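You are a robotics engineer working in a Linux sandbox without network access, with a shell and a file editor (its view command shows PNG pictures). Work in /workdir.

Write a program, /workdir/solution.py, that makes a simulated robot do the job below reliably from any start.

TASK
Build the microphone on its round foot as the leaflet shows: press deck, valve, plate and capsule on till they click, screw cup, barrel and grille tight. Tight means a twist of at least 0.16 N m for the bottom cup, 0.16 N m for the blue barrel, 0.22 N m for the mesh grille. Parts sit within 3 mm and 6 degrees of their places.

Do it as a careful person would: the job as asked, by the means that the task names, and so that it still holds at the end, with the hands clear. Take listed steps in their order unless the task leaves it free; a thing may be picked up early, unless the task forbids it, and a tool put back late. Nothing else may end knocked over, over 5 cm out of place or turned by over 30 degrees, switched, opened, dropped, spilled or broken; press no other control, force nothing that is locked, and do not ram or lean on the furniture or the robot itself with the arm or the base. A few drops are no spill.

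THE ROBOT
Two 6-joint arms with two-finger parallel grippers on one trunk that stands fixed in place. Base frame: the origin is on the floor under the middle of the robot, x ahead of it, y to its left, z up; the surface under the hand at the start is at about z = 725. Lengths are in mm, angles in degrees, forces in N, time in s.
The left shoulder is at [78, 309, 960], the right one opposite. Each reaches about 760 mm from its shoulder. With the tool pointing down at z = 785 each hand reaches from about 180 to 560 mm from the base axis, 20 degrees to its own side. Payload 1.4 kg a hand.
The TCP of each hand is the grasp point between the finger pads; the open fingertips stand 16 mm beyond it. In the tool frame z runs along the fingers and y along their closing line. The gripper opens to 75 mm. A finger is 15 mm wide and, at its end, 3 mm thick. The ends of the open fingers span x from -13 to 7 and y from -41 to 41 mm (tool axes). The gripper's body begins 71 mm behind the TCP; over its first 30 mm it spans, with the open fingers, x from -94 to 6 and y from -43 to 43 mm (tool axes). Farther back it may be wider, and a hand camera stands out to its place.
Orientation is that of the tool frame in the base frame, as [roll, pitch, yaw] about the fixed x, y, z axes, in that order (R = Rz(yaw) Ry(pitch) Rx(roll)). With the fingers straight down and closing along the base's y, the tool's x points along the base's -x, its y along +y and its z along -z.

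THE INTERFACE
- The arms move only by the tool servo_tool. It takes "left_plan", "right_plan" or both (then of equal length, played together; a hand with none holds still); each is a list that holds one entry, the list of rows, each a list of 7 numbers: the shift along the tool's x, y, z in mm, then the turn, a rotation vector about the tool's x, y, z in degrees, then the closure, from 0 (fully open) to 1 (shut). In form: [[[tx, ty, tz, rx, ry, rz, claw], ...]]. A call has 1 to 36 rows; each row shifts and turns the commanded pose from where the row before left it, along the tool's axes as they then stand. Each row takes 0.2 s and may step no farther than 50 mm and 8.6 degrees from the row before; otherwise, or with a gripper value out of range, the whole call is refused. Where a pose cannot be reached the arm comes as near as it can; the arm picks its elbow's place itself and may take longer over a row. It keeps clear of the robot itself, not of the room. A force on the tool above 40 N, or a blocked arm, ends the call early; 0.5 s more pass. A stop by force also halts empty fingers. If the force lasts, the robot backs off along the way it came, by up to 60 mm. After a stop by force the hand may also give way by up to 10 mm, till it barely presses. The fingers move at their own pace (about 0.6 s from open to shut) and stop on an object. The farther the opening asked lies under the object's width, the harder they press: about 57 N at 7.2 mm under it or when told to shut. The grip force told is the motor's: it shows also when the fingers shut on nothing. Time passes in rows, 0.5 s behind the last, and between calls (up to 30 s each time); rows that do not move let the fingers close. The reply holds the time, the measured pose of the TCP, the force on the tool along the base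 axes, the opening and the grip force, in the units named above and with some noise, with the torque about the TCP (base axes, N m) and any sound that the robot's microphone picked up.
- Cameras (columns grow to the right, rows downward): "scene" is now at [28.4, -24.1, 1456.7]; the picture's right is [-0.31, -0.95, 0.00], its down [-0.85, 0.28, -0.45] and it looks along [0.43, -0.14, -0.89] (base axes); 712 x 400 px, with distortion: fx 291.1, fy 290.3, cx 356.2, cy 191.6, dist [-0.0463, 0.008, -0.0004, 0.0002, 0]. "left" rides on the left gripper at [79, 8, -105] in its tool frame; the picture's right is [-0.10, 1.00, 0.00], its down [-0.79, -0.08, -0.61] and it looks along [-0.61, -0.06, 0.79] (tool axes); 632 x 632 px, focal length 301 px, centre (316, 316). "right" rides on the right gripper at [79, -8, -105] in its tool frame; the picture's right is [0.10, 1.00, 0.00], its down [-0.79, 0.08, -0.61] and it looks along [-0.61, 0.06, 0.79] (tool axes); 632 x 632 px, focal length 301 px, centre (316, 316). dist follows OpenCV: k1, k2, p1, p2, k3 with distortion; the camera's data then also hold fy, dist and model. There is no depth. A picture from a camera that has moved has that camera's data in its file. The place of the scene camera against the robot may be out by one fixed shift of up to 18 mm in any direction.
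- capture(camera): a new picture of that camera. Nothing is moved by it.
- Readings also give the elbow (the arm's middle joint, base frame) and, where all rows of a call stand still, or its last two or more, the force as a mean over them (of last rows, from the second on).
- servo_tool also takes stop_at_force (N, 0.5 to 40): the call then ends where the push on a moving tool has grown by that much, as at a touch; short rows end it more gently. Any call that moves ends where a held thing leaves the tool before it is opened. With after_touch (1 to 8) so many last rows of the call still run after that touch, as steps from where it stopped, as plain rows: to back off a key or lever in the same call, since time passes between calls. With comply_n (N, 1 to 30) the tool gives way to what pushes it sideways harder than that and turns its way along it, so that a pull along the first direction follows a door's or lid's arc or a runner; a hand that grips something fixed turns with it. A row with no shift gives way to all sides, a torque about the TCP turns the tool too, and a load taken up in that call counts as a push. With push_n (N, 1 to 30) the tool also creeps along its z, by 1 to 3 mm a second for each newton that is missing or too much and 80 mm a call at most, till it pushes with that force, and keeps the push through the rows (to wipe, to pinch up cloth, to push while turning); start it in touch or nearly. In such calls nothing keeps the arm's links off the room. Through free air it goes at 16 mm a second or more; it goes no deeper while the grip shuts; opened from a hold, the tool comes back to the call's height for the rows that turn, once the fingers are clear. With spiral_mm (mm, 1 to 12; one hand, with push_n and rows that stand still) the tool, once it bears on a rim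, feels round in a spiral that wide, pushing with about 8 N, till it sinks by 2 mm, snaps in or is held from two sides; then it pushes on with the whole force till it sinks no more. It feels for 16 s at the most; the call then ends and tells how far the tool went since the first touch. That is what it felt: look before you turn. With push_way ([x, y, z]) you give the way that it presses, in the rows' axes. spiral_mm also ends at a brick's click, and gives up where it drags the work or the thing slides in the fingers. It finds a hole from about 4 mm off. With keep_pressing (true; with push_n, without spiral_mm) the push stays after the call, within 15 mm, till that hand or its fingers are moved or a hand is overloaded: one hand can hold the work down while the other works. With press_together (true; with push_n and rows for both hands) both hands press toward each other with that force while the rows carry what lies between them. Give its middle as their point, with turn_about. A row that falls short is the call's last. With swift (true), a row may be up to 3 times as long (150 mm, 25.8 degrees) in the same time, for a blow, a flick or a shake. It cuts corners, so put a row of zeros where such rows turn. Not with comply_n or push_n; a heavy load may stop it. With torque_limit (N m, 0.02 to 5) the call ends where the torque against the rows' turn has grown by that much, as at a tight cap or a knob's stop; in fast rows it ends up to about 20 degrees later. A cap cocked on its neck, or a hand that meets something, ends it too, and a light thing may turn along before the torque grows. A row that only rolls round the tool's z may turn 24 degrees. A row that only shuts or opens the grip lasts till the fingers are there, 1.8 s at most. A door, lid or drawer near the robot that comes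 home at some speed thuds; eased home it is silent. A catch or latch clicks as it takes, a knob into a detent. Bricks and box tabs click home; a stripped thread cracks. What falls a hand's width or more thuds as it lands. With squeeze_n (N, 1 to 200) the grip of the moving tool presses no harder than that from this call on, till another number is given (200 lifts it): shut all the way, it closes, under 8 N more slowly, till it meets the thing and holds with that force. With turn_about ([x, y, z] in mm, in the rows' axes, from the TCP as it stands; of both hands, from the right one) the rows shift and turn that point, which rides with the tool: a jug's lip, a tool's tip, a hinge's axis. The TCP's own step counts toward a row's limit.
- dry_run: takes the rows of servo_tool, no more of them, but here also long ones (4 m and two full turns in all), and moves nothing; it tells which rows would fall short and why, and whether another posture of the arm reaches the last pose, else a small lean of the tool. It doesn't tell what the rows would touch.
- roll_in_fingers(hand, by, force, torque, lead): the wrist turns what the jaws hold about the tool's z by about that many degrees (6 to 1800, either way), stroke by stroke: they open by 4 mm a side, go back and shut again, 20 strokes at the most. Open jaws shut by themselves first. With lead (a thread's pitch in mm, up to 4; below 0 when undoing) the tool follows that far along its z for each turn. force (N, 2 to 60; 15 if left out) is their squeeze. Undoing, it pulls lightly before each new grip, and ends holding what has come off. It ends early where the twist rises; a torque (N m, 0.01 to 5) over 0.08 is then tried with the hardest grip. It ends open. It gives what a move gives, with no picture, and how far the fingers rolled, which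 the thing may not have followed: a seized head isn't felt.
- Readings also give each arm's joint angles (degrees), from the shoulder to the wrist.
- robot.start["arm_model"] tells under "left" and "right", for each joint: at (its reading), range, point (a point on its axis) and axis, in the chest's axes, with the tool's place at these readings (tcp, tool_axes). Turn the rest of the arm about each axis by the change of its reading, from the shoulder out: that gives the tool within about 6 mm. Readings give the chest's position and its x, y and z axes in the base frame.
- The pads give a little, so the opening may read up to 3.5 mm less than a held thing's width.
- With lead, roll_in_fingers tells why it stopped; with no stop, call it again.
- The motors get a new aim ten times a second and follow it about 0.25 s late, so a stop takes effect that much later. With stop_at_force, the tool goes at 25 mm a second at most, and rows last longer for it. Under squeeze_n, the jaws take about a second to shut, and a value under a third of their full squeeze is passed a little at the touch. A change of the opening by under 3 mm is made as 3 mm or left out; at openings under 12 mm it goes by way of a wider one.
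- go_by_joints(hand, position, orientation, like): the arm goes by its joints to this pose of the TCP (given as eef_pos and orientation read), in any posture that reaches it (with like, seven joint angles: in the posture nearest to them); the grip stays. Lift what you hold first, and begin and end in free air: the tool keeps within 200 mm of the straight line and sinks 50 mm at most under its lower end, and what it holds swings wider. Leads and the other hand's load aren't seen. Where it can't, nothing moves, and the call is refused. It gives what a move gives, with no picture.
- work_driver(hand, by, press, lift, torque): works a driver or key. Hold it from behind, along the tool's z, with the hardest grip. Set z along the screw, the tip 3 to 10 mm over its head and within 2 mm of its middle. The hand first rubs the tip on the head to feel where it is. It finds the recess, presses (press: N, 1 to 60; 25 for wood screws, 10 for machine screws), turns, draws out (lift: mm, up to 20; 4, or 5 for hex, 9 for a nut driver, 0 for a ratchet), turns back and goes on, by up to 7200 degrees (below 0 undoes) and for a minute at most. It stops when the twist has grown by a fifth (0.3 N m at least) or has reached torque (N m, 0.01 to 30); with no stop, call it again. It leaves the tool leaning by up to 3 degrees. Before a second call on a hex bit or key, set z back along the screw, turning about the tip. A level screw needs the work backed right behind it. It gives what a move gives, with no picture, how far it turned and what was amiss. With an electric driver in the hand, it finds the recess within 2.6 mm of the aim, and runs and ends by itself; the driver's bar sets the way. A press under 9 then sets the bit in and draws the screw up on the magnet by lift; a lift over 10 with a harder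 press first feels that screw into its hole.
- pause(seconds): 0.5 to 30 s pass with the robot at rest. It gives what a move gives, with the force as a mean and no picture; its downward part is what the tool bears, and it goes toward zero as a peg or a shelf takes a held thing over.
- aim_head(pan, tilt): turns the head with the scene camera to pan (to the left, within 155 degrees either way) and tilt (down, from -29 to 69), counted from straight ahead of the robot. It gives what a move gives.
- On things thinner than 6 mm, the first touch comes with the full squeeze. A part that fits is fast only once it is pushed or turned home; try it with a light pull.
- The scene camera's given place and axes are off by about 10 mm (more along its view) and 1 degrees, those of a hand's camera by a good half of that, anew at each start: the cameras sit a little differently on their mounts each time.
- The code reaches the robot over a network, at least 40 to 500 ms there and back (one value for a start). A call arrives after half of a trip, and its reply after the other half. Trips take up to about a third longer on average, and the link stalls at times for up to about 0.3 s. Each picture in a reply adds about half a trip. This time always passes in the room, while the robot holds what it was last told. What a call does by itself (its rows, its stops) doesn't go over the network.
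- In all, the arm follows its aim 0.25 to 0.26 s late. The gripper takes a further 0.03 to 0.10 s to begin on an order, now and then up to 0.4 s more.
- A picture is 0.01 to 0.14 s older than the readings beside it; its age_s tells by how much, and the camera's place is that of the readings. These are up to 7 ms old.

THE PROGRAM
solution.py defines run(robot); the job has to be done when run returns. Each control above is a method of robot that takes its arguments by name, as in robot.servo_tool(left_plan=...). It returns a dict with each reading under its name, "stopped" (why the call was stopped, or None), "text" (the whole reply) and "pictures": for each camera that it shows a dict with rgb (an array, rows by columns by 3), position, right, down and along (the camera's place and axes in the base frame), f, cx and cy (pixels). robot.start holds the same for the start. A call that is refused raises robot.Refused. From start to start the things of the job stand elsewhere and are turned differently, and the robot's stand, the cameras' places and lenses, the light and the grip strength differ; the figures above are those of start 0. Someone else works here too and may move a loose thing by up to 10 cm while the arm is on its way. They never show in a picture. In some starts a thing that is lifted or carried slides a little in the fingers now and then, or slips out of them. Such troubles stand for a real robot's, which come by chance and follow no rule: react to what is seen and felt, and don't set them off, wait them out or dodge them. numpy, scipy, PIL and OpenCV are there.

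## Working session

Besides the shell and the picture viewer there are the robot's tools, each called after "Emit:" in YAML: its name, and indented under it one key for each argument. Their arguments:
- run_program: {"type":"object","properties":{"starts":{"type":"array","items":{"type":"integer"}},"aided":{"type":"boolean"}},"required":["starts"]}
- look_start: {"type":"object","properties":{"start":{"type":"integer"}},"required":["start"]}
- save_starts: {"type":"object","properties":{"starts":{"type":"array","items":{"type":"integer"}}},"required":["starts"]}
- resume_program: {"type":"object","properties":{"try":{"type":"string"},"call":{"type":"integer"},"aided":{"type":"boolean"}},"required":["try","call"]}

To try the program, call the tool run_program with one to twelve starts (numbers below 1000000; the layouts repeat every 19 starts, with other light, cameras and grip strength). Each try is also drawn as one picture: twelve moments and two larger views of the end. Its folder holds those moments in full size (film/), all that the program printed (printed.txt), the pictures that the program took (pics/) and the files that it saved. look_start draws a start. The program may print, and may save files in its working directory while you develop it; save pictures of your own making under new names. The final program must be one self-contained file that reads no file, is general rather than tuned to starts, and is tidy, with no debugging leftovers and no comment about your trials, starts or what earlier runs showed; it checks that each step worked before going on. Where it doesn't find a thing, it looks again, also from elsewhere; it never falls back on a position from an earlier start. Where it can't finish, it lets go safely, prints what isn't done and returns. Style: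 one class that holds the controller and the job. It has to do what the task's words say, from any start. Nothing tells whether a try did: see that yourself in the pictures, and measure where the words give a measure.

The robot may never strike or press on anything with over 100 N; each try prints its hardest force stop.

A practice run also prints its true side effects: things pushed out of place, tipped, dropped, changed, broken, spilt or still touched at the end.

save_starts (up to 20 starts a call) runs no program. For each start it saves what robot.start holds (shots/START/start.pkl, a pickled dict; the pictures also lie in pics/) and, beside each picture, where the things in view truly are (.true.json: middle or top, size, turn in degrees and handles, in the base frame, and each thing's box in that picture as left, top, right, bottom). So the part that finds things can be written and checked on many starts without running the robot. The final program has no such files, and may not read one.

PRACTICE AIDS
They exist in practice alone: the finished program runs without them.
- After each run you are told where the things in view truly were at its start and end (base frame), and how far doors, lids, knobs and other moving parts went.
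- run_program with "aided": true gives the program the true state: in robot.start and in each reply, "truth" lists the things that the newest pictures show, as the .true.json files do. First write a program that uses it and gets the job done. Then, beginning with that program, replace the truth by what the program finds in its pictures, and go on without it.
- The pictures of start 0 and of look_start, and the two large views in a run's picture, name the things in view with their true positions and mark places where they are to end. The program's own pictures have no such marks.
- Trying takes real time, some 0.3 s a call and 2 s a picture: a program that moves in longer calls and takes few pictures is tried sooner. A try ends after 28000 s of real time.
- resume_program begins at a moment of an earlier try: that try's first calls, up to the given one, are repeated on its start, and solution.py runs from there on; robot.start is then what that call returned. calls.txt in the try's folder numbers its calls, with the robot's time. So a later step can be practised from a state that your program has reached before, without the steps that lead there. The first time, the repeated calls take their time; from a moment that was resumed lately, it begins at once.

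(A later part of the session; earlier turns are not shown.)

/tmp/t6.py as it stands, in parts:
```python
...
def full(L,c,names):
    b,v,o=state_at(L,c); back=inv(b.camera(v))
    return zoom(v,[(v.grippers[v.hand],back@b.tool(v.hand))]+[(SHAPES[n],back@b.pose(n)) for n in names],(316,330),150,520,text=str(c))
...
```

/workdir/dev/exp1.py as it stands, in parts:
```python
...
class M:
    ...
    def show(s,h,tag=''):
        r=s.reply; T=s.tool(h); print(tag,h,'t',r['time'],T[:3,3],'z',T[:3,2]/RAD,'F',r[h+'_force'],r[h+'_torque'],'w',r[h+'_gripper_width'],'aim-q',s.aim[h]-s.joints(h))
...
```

Emit:
run_program:
  starts: [19,24,27,31]
  aided: true

```text
start 19: the program ran to its end; ended at 585 s after 286 calls; force stops 0; side effects: none; picture: runs/019_start19/film.png
truly, at the start (base frame, mm): round microphone foot middle [587.0, 15.0, 761.0], turned 109.0 degrees; copper transformer middle [575.0, 206.0, 748.0], turned -156.0 degrees; green circuit card middle [411.0, 198.0, 767.0], turned -90.0 degrees; red trim ring middle [491.0, -331.0, 741.0], turned -9.0 degrees; yellow windscreen middle [317.0, -329.0, 752.0], turned 78.0 degrees; bottom cup middle [456.0, 195.0, 751.0], turned -91.0 degrees; valve deck middle [472.0, 75.0, 752.0], turned -8.0 degrees; slim glass valve middle [533.0, 149.0, 746.0], turned 127.0 degrees; blue barrel middle [306.0, 177.0, 748.0], turned 4.0 degrees; capsule plate middle [478.0, -167.0, 748.0], turned -105.0 degrees; gold capsule middle [323.0, -13.0, 733.0], turned 161.0 degrees; mesh grille middle [379.0, -227.0, 761.0], turned 10.0 degrees; teal t-shirt middle [503.0, 465.0, 760.0], its own corners (two of the hem, then the upper outer ends) [[423.0, 471.0, 727.0], [502.0, 491.0, 726.0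], [521.0, 367.0, 726.0], [443.0, 538.0, 728.0]], the middle of its top edge [596.0, 413.0, 727.0], 18% lying open; microphone parts board middle [520.0, -30.0, 737.0], turned -90.0 degrees; red synth plug middle [400.0, -426.0, 744.0], turned 0.0 degrees; red synth plug middle [437.0, -426.0, 744.0], turned 0.0 degrees
truly, at the end (base frame, mm): round microphone foot middle [264.0, -24.0, 749.0], turned 64.0 degrees; green circuit card middle [411.0, 198.0, 767.0], turned -90.0 degrees; yellow windscreen middle [317.0, -329.0, 752.0], turned 78.0 degrees; bottom cup middle [264.0, -24.0, 779.0], turned -78.0 degrees; valve deck middle [264.0, -24.0, 808.0], turned -43.0 degrees; slim glass valve middle [346.0, -40.0, 746.0], turned 48.0 degrees; blue barrel middle [306.0, 177.0, 748.0], turned 4.0 degrees; capsule plate middle [478.0, -167.0, 748.0], turned -105.0 degrees; gold capsule middle [250.0, -233.0, 733.0], turned 161.0 degrees; mesh grille middle [379.0, -227.0, 761.0], turned 10.0 degrees; microphone parts board middle [520.0, -30.0, 737.0], turned -90.0 degrees; teal t-shirt middle [503.0, 465.0, 760.0], its own corners (two of the hem, then the upper outer ends) [[423.0, 471.0, 727.0], [502.0, 491.0, 726.0], [521.0, 367.0, 726.0], [443.0, 538.0, 728.0]], the middle of its top edge [596.0, 413.0, 727.0], 18% lying open
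CRASH pinch:1417 < fit:1633 < job:1888 < run:1862 RuntimeError('the fingers missed the valve')
> last mark ['valve_held']

start 24: the program ran to its end; ended at 685 s after 383 calls; force stops 0; side effects: none; picture: runs/019_start24/film.png
truly, at the start (base frame, mm): round microphone foot middle [587.0, -7.0, 761.0], turned 148.0 degrees; copper transformer middle [432.0, 69.0, 748.0], turned -39.0 degrees; green circuit card middle [411.0, 198.0, 767.0], turned -90.0 degrees; red trim ring middle [499.0, -311.0, 741.0], turned -17.0 degrees; yellow windscreen middle [318.0, -323.0, 752.0], turned 6.0 degrees; bottom cup middle [567.0, 126.0, 751.0], turned -97.0 degrees; valve deck middle [439.0, 134.0, 752.0], turned 175.0 degrees; slim glass valve middle [558.0, 193.0, 746.0], turned -155.0 degrees; blue barrel middle [315.0, 232.0, 748.0], turned -109.0 degrees; capsule plate middle [386.0, -44.0, 748.0], turned 174.0 degrees; gold capsule middle [345.0, -130.0, 733.0], turned 110.0 degrees; mesh grille middle [326.0, -210.0, 748.0], turned 159.0 degrees; red synth plug middle [400.0, -426.0, 744.0], turned 0.0 degrees; red synth plug middle [437.0, -426.0, 744.0], turned 0.0 degrees; blue synth plug middle [474.0, -426.0, 744.0], turned 0.0 degrees; teal t-shirt middle [503.0, 465.0, 760.0], its own corners (two of the hem, then the upper outer ends) [[423.0, 471.0, 727.0], [502.0, 491.0, 726.0], [521.0, 367.0, 726.0], [443.0, 538.0, 728.0]], the middle of its top edge [596.0, 413.0, 727.0], 18% lying open
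truly, at the end (base frame, mm): round microphone foot middle [266.0, -1.0, 749.0], turned -167.0 degrees; green circuit card middle [411.0, 198.0, 767.0], turned -90.0 degrees; red trim ring middle [499.0, -311.0, 741.0], turned -17.0 degrees; yellow windscreen middle [318.0, -323.0, 752.0], turned 6.0 degrees; bottom cup middle [266.0, -1.0, 779.0], turned -117.0 degrees; valve deck middle [266.0, -1.0, 808.0], turned 146.0 degrees; slim glass valve middle [184.0, 84.0, 734.0], turned -144.0 degrees; blue barrel middle [315.0, 232.0, 748.0], turned -109.0 degrees; capsule plate middle [386.0, -44.0, 748.0], turned 174.0 degrees; gold capsule middle [345.0, -130.0, 733.0], turned 110.0 degrees; mesh grille middle [326.0, -210.0, 748.0], turned 159.0 degrees; red synth plug middle [400.0, -426.0, 744.0], turned 0.0 degrees; red synth plug middle [437.0, -426.0, 744.0], turned 0.0 degrees; blue synth plug middle [474.0, -426.0, 744.0], turned 0.0 degrees; microphone parts board middle [520.0, -30.0, 737.0], turned -90.0 degrees; red synth lead middle [419.0, -550.0, 740.0]
CRASH pinch:1417 < fit:1633 < job:1888 < run:1862 RuntimeError('the fingers missed the valve')
> last mark ['valve_held']

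start 27: the program ran to its end; ended at 714 s after 358 calls; force stops 0; side effects: none; picture: runs/019_start27/film.png
truly, at the start (base frame, mm): round microphone foot middle [490.0, -30.0, 761.0], turned -90.0 degrees; copper transformer middle [450.0, 208.0, 748.0], turned -91.0 degrees; green circuit card middle [411.0, 198.0, 767.0], turned -90.0 degrees; red trim ring middle [574.0, -226.0, 741.0], turned 166.0 degrees; yellow windscreen middle [325.0, -298.0, 752.0], turned 136.0 degrees; bottom cup middle [410.0, 125.0, 751.0], turned -90.0 degrees; valve deck middle [519.0, 144.0, 752.0], turned -35.0 degrees; slim glass valve middle [504.0, 95.0, 746.0], turned 92.0 degrees; blue barrel middle [385.0, 282.0, 760.0], turned -56.0 degrees; capsule plate middle [324.0, -81.0, 736.0], turned -124.0 degrees; gold capsule middle [473.0, -164.0, 745.0], turned -54.0 degrees; mesh grille middle [311.0, -202.0, 748.0], turned -141.0 degrees; teal t-shirt middle [503.0, 465.0, 760.0], its own corners (two of the hem, then the upper outer ends) [[423.0, 471.0, 727.0], [502.0, 491.0, 726.0], [521.0, 367.0, 726.0], [443.0, 538.0, 728.0]], the middle of its top edge [596.0, 413.0, 727.0], 18% lying open; red synth plug middle [400.0, -426.0, 744.0], turned 0.0 degrees; red synth plug middle [437.0, -426.0, 744.0], turned 0.0 degrees; blue synth plug middle [474.0, -426.0, 744.0], turned 0.0 degrees
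truly, at the end (base frame, mm): round microphone foot middle [268.0, -37.0, 749.0], turned -78.0 degrees; green circuit card middle [411.0, 198.0, 767.0], turned -90.0 degrees; red trim ring middle [574.0, -226.0, 741.0], turned 166.0 degrees; yellow windscreen middle [325.0, -298.0, 752.0], turned 136.0 degrees; bottom cup middle [268.0, -37.0, 779.0], turned -85.0 degrees; valve deck middle [268.0, -38.0, 809.0], turned -13.0 degrees; slim glass valve middle [208.0, -1.0, 739.0], turned 38.0 degrees; blue barrel middle [385.0, 282.0, 760.0], turned -56.0 degrees; capsule plate middle [250.0, 339.0, 736.0], turned 13.0 degrees; mesh grille middle [311.0, -202.0, 748.0], turned -141.0 degrees; teal t-shirt middle [503.0, 465.0, 760.0], its own corners (two of the hem, then the upper outer ends) [[423.0, 471.0, 727.0], [502.0, 491.0, 726.0], [521.0, 367.0, 726.0], [443.0, 538.0, 728.0]], the middle of its top edge [596.0, 413.0, 727.0], 18% lying open; microphone parts board middle [520.0, -30.0, 737.0], turned -90.0 degrees
CRASH pinch:1417 < fit:1633 < job:1888 < run:1862 RuntimeError('the fingers missed the valve')
> last mark ['valve_held']

start 31: the program ran to its end; ended at 796 s after 315 calls; force stops 1, the hardest at 40 N; side effects: pb mic valve is still touched; picture: runs/019_start31/film.png
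truly, at the start (base frame, mm): round microphone foot middle [611.0, 7.0, 761.0], turned 70.0 degrees; copper transformer middle [628.0, 131.0, 748.0], turned -49.0 degrees; green circuit card middle [461.0, 198.0, 767.0], turned -90.0 degrees; red trim ring middle [607.0, -290.0, 741.0], turned -108.0 degrees; yellow windscreen middle [460.0, -335.0, 764.0], turned -90.0 degrees; bottom cup middle [460.0, 125.0, 751.0], turned -90.0 degrees; valve deck middle [550.0, 208.0, 752.0], turned -114.0 degrees; slim glass valve middle [455.0, 58.0, 761.0], turned -90.0 degrees; blue barrel middle [364.0, 221.0, 748.0], turned 105.0 degrees; capsule plate middle [485.0, -164.0, 748.0], turned -178.0 degrees; gold capsule middle [414.0, 31.0, 740.0], turned -93.0 degrees; mesh grille middle [331.0, -186.0, 749.0], turned -108.0 degrees; microphone parts board middle [570.0, -30.0, 737.0], turned -90.0 degrees; red synth plug middle [450.0, -426.0, 744.0], turned 0.0 degrees; red synth plug middle [487.0, -426.0, 744.0], turned 0.0 degrees
truly, at the end (base frame, mm): round microphone foot middle [285.0, -23.0, 749.0], turned 44.0 degrees; copper transformer middle [286.0, -22.0, 796.0], turned -79.0 degrees; green circuit card middle [459.0, 198.0, 767.0], turned -90.0 degrees; red trim ring middle [607.0, -290.0, 741.0], turned -108.0 degrees; yellow windscreen middle [460.0, -335.0, 764.0], turned -90.0 degrees; bottom cup middle [285.0, -23.0, 781.0], turned 74.0 degrees; valve deck middle [286.0, -23.0, 811.0], turned -84.0 degrees; slim glass valve middle [285.0, -20.0, 841.0], turned -121.0 degrees; blue barrel middle [364.0, 221.0, 748.0], turned 105.0 degrees; capsule plate middle [485.0, -164.0, 748.0], turned -178.0 degrees; gold capsule middle [414.0, 31.0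, 740.0], turned -93.0 degrees; mesh grille middle [331.0, -186.0, 749.0], turned -108.0 degrees; microphone parts board middle [570.0, -30.0, 737.0], turned -90.0 degrees; blue synth plug middle [524.0, -426.0, 744.0], turned 0.0 degrees; blue synth plug middle [561.0, -426.0, 744.0], turned 0.0 degrees
CRASH enter:1552 < enter:1828 < fit:1623 < job:1888 < run:1862 RuntimeError("the valve doesn't go in")
> last mark ['valve_held']
```

```bash
cd /workdir; cat > dev/show.sh <<'E'
#!/bin/bash
# show.sh RUN FROMMARK [TOMARK] [exclude-regex]
sed -n "/^== $2/,/^== ${3:-NOPE}/p" runs/$1*/full.txt | grep -v "${4:-^   look\|settle\|truth foot}" | sed 's/; the commanded pose is now the measured one//; s/the \(left\|right\) tool went since the first touch/went/; s/stopped in row \([0-9]*\) (\(left\|right\) hand)/row\1/g; s/  */ /g' | cut -c1-${W:-170}
E
chmod +x dev/show.sh; for s in 19 24 27; do echo "#### $s"; dev/show.sh 019_start$s valve_held; done; echo; dev/show.sh 019_start31 cup_held cup_done
```

```text
#### 19
== valve_held call 231 t 476.7
 watch right True 0.4s dist 278 slope 21 bearing 109 q [ 13.77 24.18 12.74 51.65 36.95 -58.93]
 rel dipped valve [-0.54 -0.71 6.52] tilt [-0.03 -0.51] t 500.4 F [0.7 5.7 8.3] [0.14, -0.01, -0.04] w 16.6
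 rel pre-feel valve [0.28 1.21 6.03] tilt [-1.33 -2.77] t 502.6 F [-1.1 5.8 9.3] [0.1, -0.07, -0.08] w 16.6
 ! 247 servo_tool 519.5 {'went': [3.1, -1.5, -2.6]}
 rel felt 6 valve [ 0. -0.96 3.03] tilt [-6.89 -5.35] t 519.5 F [-6.2 4. 7.3] [0.02, 0.2, -0.05] w 16.6
 SLIDE foot [3.3 0.71 0.13] [-0.03 -0.08 0. ]
 SLIDE foot [-2.79 -1.07 -1.12] [0.25 0.06 0. ]
 rel dipped valve [ 5.72 13.28 -0.59] tilt [-2.4 -2.57] t 539.6 F [ 3.5 -6.4 8.3] [-0.13, -0.26, 0.06] w 16.6
 rel entered valve [-19.75 -19.79 -5.64] tilt [ 0.7 -0.49] t 542.4 F [-2.7 0.4 0.3] [-0.01, 0.06, 0.04] w 16.6
 rel pre-wiggle valve [-24.89 -32.86 -48.2 ] tilt [-1.19 0.23] t 546.8 F [-5.3 2.4 2.6] [0.03, -0.08, -0.03] w 16.6
 rel wiggled valve [-20.83 -34.26 -48.6 ] tilt [-2.43 0.22] t 551.1 F [-7.5 1.2 3. ] [0.04, -0.11, 0.0] w 16.6
 grip l (29.8,) 29.5 0.0 t 555.0
 grip l (29.8,) 29.5 0.1 t 555.9
 ! 270 servo_tool 556.8 {'left hand out of reach, approached as far as the arm can': 'row 1 (row 1: joint 4 at its end (1 is at the shoulder); short by 18.0 mm and 1.0 de
 rel left valve [-44.98 -48.81 -49.51] tilt [-1.9 0.22] t 556.8
 truth valve [346.0, -40.0, 746.0] yaw 48.0 tilt 0 [725.0, 768.0] {} | est [345.44 -45.97 782.71] tilt 1.4
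 grip r (0, 40) 0.0 11.0 t 581.4
 grip r (39.8,) 40.0 0.0 t 582.7
CRASH pinch:1417 < fit:1633 < job:1888 < run:1862 RuntimeError('the fingers missed the valve')
> last mark ['valve_held']
#### 24
== valve_held call 345 t 613.8
 watch right True 0.4s dist 204 slope 6 bearing 99 q [ 17.77 47.94 6. 55.52 70.38 -43.21]
 SLIDE foot [-0.11 0.34 -0.07] [-0.12 0.02 -0. ]
 ! 359 servo_tool 636.0 {'row3': 'the arm was blocked'}
 rel dipped valve [ 4.32 -8.62 8.27] tilt [-0.77 1.1 ] t 638.7 F [-1.6 0.6 4.1] [-0.06, 0.0, 0.04] w 16.3
 rel pre-feel valve [ 3.56 -7.31 8.81] tilt [-1.27 2.31] t 641.1 F [ 0.1 -0.3 4. ] [0.0, 0.02, 0.03] w 16.3
 ! 363 servo_tool 649.6 {'went': [9.1, -2.2, -8.0], 'row2': 'it sank and bears again, or is held from two sides'}
 rel felt 6 valve [ 10.7 -16.27 1.58] tilt [-1.8 6.01] t 649.6 F [-0.3 -0.1 1.5] [0.07, 0.06, 0.04] w 16.3
 rel entered valve [ 10.7 -16.27 1.58] tilt [-1.8 6.01] t 649.6 F [-0.3 -0.1 1.5] [0.07, 0.06, 0.04] w 16.3
 rel pre-wiggle valve [ 4.33 -5.02 7.99] tilt [-1.21 1.55] t 652.6 F [ 1.4 -1.4 4.2] [-0.05, 0.01, -0.03] w 16.3
 rel wiggled valve [ 4.32 -4.98 8.29] tilt [-1.38 1.89] t 656.8 F [ 1.4 -0.7 4. ] [-0.04, -0.01, -0.03] w 16.3
 grip l (29.8,) 29.6 0.1 t 658.9
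 grip l (29.8,) 29.6 0.0 t 659.7
 rel left valve [ 4.41 -5.59 9.33] tilt [-1.39 2.18] t 661.5
 truth valve [184.0, 84.0, 734.0] yaw -144.0 tilt 90 [723.0, 744.0] {} | est [275.08 4.83 841.45] tilt 3.1
 grip l (0, 40) 0.0 21.2 t 681.7
 grip l (39.8,) 39.9 0.0 t 682.8
CRASH pinch:1417 < fit:1633 < job:1888 < run:1862 RuntimeError('the fingers missed the valve')
> last mark ['valve_held']
#### 27
== valve_held call 260 t 502.1
 watch right True 0.3s dist 216 slope 4 bearing 112 q [ 11.07 12.07 53.32 -5.9 68.29 -68.27]
 rel dipped valve [-0.33 0.83 8.23] tilt [-0.63 -0.56] t 521.9 F [-3.3 2.5 3. ] [0.1, -0.12, -0.02] w 16.5
 rel pre-feel valve [-0.31 2.73 7.29] tilt [ 0. -1.84] t 524.2 F [2. 3.3 5.7] [0.03, -0.04, -0.06] w 16.5
 ! 273 servo_tool 541.2 {'went': [2.7, 3.0, -2.1]}
 rel felt 6 valve [-0.59 -2.09 4.21] tilt [-2.32 -7.34] t 541.2 F [-0.9 -1. 9.7] [0.03, -0.01, -0.06] w 16.5
 rel dipped valve [-1.8 1.8 6.95] tilt [-0.8 -0.98] t 559.5 F [ 1. 2.1 11.7] [0.07, -0.17, 0.04] w 16.5
 rel pre-feel valve [-5.35 -6.87 7.07] tilt [-1.62 -6.04] t 561.7 F [-5.1 -3.8 9.3] [-0.05, 0.13, -0.02] w 16.5
 ! 290 servo_tool 578.6 {'went': [0.4, 0.1, -0.2]}
 rel felt 6 valve [-5.22 -5.67 6.83] tilt [-1.85 -6.91] t 578.6 F [-2.1 0.9 8.6] [-0.1, 0.08, 0.02] w 16.5
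 rel dipped valve [-2.33 -0.28 6.89] tilt [-0.42 -0.87] t 592.8 F [ 0.4 2.5 11.7] [0.1, -0.12, 0.02] w 16.5
 rel pre-feel valve [-3.33 0.02 7.62] tilt [-0.69 -5.33] t 595.0 F [-0.6 1.4 9.4] [0.02, 0.08, -0.01] w 16.5
 ! 304 servo_tool 611.9 {'went': [-0.5, 2.9, -1.7]}
 rel felt 6 valve [-0.81 -2.37 6.19] tilt [-3.86 -7. ] t 611.9 F [-2.8 0.9 8.2] [-0.07, 0.19, -0.08] w 16.5
 rel dipped valve [15.99 17.83 6.09] tilt [-3.97 -1.97] t 630.1 F [8.8 1.1 9.9] [0.0, -0.27, 0.08] w 16.5
 rel pre-feel valve [ 9.97 11.6 5.49] tilt [-5.86 -6.28] t 633.4 F [-15.7 -5.3 7. ] [-0.14, 0.34, -0.01] w 16.5
 ! 321 servo_tool 650.2 {'went': [-2.9, 3.2, -0.7]}
 rel felt 6 valve [13.74 14.07 5.07] tilt [ 1.46 -7.62] t 650.2 F [ 4.2 -2.9 6.9] [0.01, 0.04, -0.05] w 16.5
 SLIDE foot [-18.37 -6.94 0.01] [-0.7 0.69 -0.01]
 ! 334 servo_tool 665.7 {'heard': 'pop'}
 rel dipped valve [-13.83 4.01 16.51] tilt [ 5.15 -3.76] t 668.6 F [-0.7 -0.6 1.9] [-0.09, 0.08, -0.01] w 16.5
 rel entered valve [ 31.39 0.42 -26.12] tilt [-1.02 -0.33] t 671.6 F [0.9 0. 0.7] [-0.08, 0.02, -0.02] w 16.5
 rel pre-wiggle valve [ 38.25 6.17 -55.25] tilt [ 2.03 -1.33] t 675.9 F [ 9.1 4.7 22.8] [2.59, -1.19, -0.69] w 16.5
 rel wiggled valve [ 38.26 5.5 -55.22] tilt [ 2.14 -1.64] t 680.2 F [ 7.3 2.8 19.1] [2.05, -0.9, -0.57] w 16.5
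 grip l (29.8,) 28.8 0.1 t 682.9
 grip l (29.8,) 28.8 0.0 t 683.7
 SLIDE foot [ 4.12 -1.01 1.45] [-0.04 -0.52 0.01]
 SLIDE foot [ 0.54 -1.05 0.24] [ 0.41 0.08 -0. ]
 rel left valve [ 39.25 3.64 -47.25] tilt [ 6.57 -4.51] t 685.5
 truth valve [208.0, -1.0, 739.0] yaw 38.0 tilt 109 [722.0, 756.0] {} | est [224.21 -22.85 786.69] tilt 7.5
 grip r (0, 40) 0.0 34.4 t 710.7
 grip r (39.8,) 40.0 0.2 t 711.8
CRASH pinch:1417 < fit:1633 < job:1888 < run:1862 RuntimeError('the fingers missed the valve')
> last mark ['valve_held']

== cup_held call 52 t 134.5
 watch right True 1.8s dist 321 slope 8 bearing 88 q [-11.01 30.42 31.88 44.49 65.6 -66.03]
 rel dipped cup [ 4.18 1.33 10.47] tilt [-0.55 0.74] t 167.9 F [-0.2 0.9 -0.4] [0.08, -0.04, 0.01] w 46.2
 rel pre-feel cup [3.8 0.7 8.11] tilt [-0.43 0.46] t 170.5 F [ 3.2 -2.1 9.1] [0.1, 0.02, -0.07] w 46.2
 ! 70 servo_tool 187.7 {'went': [0.2, 0.2, -0.1]}
 rel felt 6 cup [3.37 0.96 7.81] tilt [0.29 0.96] t 187.7 F [-1. 1.2 6.2] [0.09, 0.02, -0.01] w 46.2
 rel dipped cup [-0.8 -0.56 3.59] tilt [0.35 0.13] t 209.8 F [1. 1.8 4.2] [-0.39, 0.0, 0.01] w 46.2
 rel entered cup [-0.1 -0.59 3.37] tilt [0.63 0.71] t 211.9 F [-2.3 4.5 4. ] [-0.38, -0.07, 0.09] w 46.2
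 rel pre-wiggle cup [-1.47 1.1 2.7 ] tilt [1.21 1.39] t 215.4 F [-4.2 2.7 4.4] [0.02, -0.19, 0.06] w 46.2
 rel wiggled cup [-1.43 1.11 2.67] tilt [1.62 1.94] t 220.1 F [-4.9 1.9 6.4] [0.23, -0.18, 0.0] w 46.2
 rel stroke 149 cup [ 1.03 -1.79 2.15] tilt [-1.99 -0.76] t 227.8 F [-0.9 -0.2 3.1] [-0.71, -0.28, 0.09] w 46.2
 grip l (59,) 59.2 0.0 t 230.7
 grip l (0,) 45.6 60.2 t 240.3
 rel stroke 297 cup [ 1.12 -1.74 1.61] tilt [-1.58 -0.53] t 248.5 F [-0.8 -0.9 2.2] [-0.74, -0.34, 0.06] w 45.6
 grip l (59,) 58.8 0.1 t 251.4
 grip l (0,) 45.9 59.4 t 261.0
 rel stroke 447 cup [ 0.9 -2.01 2.3 ] tilt [-1.75 -0.81] t 269.1 F [ 0.1 -2.2 3.3] [-0.08, 0.07, 0.06] w 45.9
 grip l (59,) 58.8 0.0 t 272.0
 grip l (0,) 46.2 60.0 t 283.3
 rel stroke 597 cup [ 0.06 -2.88 0.69] tilt [-1.51 -0.6 ] t 290.6 F [ 0.9 -2.4 2.7] [0.01, 0.04, 0.09] w 46.2
 grip l (59,) 59.2 0.1 t 293.4
 grip l (0,) 46.2 59.6 t 304.9
 ! 120 servo_tool 312.7 {'row23': 'the torque grew by the amount asked'}
 rel stroke 742 cup [ 0.78 -3.08 0.56] tilt [-1.26 -0.45] t 312.7 F [-0.4 0.9 -0.1] [0.59, 0.26, -0.03] w 46.2
 grip l (59,) 59.2 0.0 t 315.3
 grip l (59,) 59.2 0.0 t 316.5
 rel left cup [ 0.38 -1.06 2.63] tilt [-0.12 0.51] t 318.7
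 truth cup [285.0, -23.0, 781.0] yaw 68.0 tilt 0 [767.0, 795.0] {} | est [283.19 -28.16 781.96] tilt 0.4
== cup_done call 126 t 318.7
```

```bash
cd /workdir; dev/show.sh 019_start31 cup_held cup_done NONE | head -9; dev/show.sh 019_start24 valve_held x NONE | head -14; grep -h "rel dipped" runs/019*/full.txt | grep -v valve | cut -c1-70;  grep -h "settle" runs/019*/full.txt | awk '$3>=6' | cut -c1-80 | head -40
```

```text
== cup_held call 52 t 134.5
 watch right True 1.8s dist 321 slope 8 bearing 88 q [-11.01 30.42 31.88 44.49 65.6 -66.03]
 look 55 l left 0.80/10/0.0 grill 0.60/43/0.0! foot 0.83/11/3.7 cup 0.58/1/0.5
 look 56 r right 0.79/0/0.0 grill 0.52/64/0.0! plate 0.67/6/3.1 foot 0.59/7/3.0 cup 0.43/3/0.4
 look 58 l left 0.82/9/0.0 grill 0.59/49/0.0! foot 0.85/15/0.9 cup 0.58/1/0.1
 look 59 r right 0.76/0/0.0 grill 0.33/12/0.0! plate 0.69/1/0.2 foot 0.58/1/0.3 cup 0.48/4/0.4
 settle l 8 calls miss 3.70 -> 1.02 [-1.44 1.8 -2.65] t 165.8
 rel dipped cup [ 4.18 1.33 10.47] tilt [-0.55 0.74] t 167.9 F [-0.2 0.9 -0.4] [0.08, -0.04, 0.01] w 46.2
 rel pre-feel cup [3.8 0.7 8.11] tilt [-0.43 0.46] t 170.5 F [ 3.2 -2.1 9.1] [0.1, 0.02, -0.07] w 46.2
== valve_held call 345 t 613.8
 watch right True 0.4s dist 204 slope 6 bearing 99 q [ 17.77 47.94 6. 55.52 70.38 -43.21]
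 look 348 l left 0.67/18/0.0 foot 0.76/3/1.7 cup 0.55/1/0.1 deck 0.43/7/0.5 valve 0.32/2/0.4
 look 349 r right 0.81/0/0.0 plate 0.55/10/2.2 foot 0.63/7/1.3 cup 0.54/4/0.4 deck 0.46/5/0.4 valve 0.35/2/0.2
 SLIDE foot [-0.11 0.34 -0.07] [-0.12 0.02 -0. ]
 look 351 l left 0.68/23/0.0 foot 0.64/14/1.6 foot 0.73/1/0.3 cup 0.50/7/0.2 deck 0.49/7/0.4 valve 0.32/5/0.2
 look 352 r right 0.81/0/0.0 plate 0.56/2/0.2 foot 0.65/2/0.4 cup 0.54/3/0.1 deck 0.45/1/0.1 valve 0.40/3/0.2
 ! 359 servo_tool 636.0 {'row3': 'the arm was blocked'}
 settle l 8 calls miss 25.20 -> 22.49 [-7.4 6.78 -3.81] t 637.1
 rel dipped valve [ 4.32 -8.62 8.27] tilt [-0.77 1.1 ] t 638.7 F [-1.6 0.6 4.1] [-0.06, 0.0, 0.04] w 16.3
 rel pre-feel valve [ 3.56 -7.31 8.81] tilt [-1.27 2.31] t 641.1 F [ 0.1 -0.3 4. ] [0.0, 0.02, 0.03] w 16.3
 ! 363 servo_tool 649.6 {'went': [9.1, -2.2, -8.0], 'row2': 'it sank and bears again, or is held from two sides'}
 rel felt 6 valve [ 10.7 -16.27 1.58] tilt [-1.8 6.01] t 649.6 F [-0.3 -0.1 1.5] [0.07, 0.06, 0.04] w 16.3
 rel entered valve [ 10.7 -16.27 1.58] tilt [-1.8 6.01] t 649.6 F [-0.3 -0.1 1.5] [0.07, 0.06, 0.04] w 16.3
   rel dipped cup [0.73 0.65 8.84] tilt [ 0.69 -0.39] t 184.9 F [-1.1 
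   rel dipped transformer [0.52 0.06 7.95] tilt [-0.58 -0.17] t 367.5 
   rel dipped deck [-0.23  0.05 10.39] tilt [0.3  0.02] t 415.0 F [-0.
   rel dipped cup [-0.98  0.57  7.  ] tilt [ 0.32 -0.03] t 235.4 F [-1
   rel dipped transformer [0.54 0.85 8.25] tilt [-0.46 -0.57] t 455.1 
   rel dipped deck [-0.02 -0.11 10.29] tilt [-0.2   0.29] t 499.7 F [ 
   rel dipped cup [-0.17  0.27  7.42] tilt [0.42 0.12] t 216.9 F [ 0.6
   rel dipped transformer [ 0.32 -0.06  9.97] tilt [-0.41 -0.41] t 396
   rel dipped deck [ 0.27  0.72 11.35] tilt [-0.    0.58] t 453.4 F [-
   rel dipped cup [ 4.18  1.33 10.47] tilt [-0.55  0.74] t 167.9 F [-0
   rel dipped cup [-0.8  -0.56  3.59] tilt [0.35 0.13] t 209.8 F [1.  
   rel dipped transformer [ 1.03 -0.9   7.99] tilt [-0.78  0.7 ] t 417
   rel dipped deck [-0.11 -0.76 11.96] tilt [-0.5   0.31] t 483.1 F [-
   settle l 8 calls miss 3.46 -> 0.88 [-1.71  1.68 -3.12] t 183.2
   settle l 6 calls miss 3.18 -> 0.55 [-0.78 -0.11 -1.81] t 498.7
   settle l 8 calls miss 52.84 -> 10.22 [10.91  3.25  5.22] t 537.9
   settle l 6 calls miss 7.36 -> 2.59 [-2.25  0.99  1.17] t 574.1
   settle l 8 calls miss 25.20 -> 22.49 [-7.4   6.78 -3.81] t 637.1
   settle l 8 calls miss 4.16 -> 0.74 [-1.52  1.6  -3.88] t 451.7
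   settle l 8 calls miss 14.68 -> 1.22 [-1.67  1.62 -2.84] t 557.8
   settle l 8 calls miss 42.51 -> 10.65 [-6.31  0.22 -1.86] t 628.5
   settle l 8 calls miss 39.82 -> 20.55 [ -9.15  12.67 -11.41] t 667.0
   settle l 8 calls miss 3.70 -> 1.02 [-1.44  1.8  -2.65] t 165.8
   settle l 7 calls miss 15.55 -> 0.80 [-0.42 -0.71  0.22] t 207.8
   settle l 8 calls miss 13.95 -> 1.12 [-2.    2.9  -6.47] t 655.2
   settle l 6 calls miss 22.79 -> 0.72 [-1.69  1.33 -6.54] t 696.3
```

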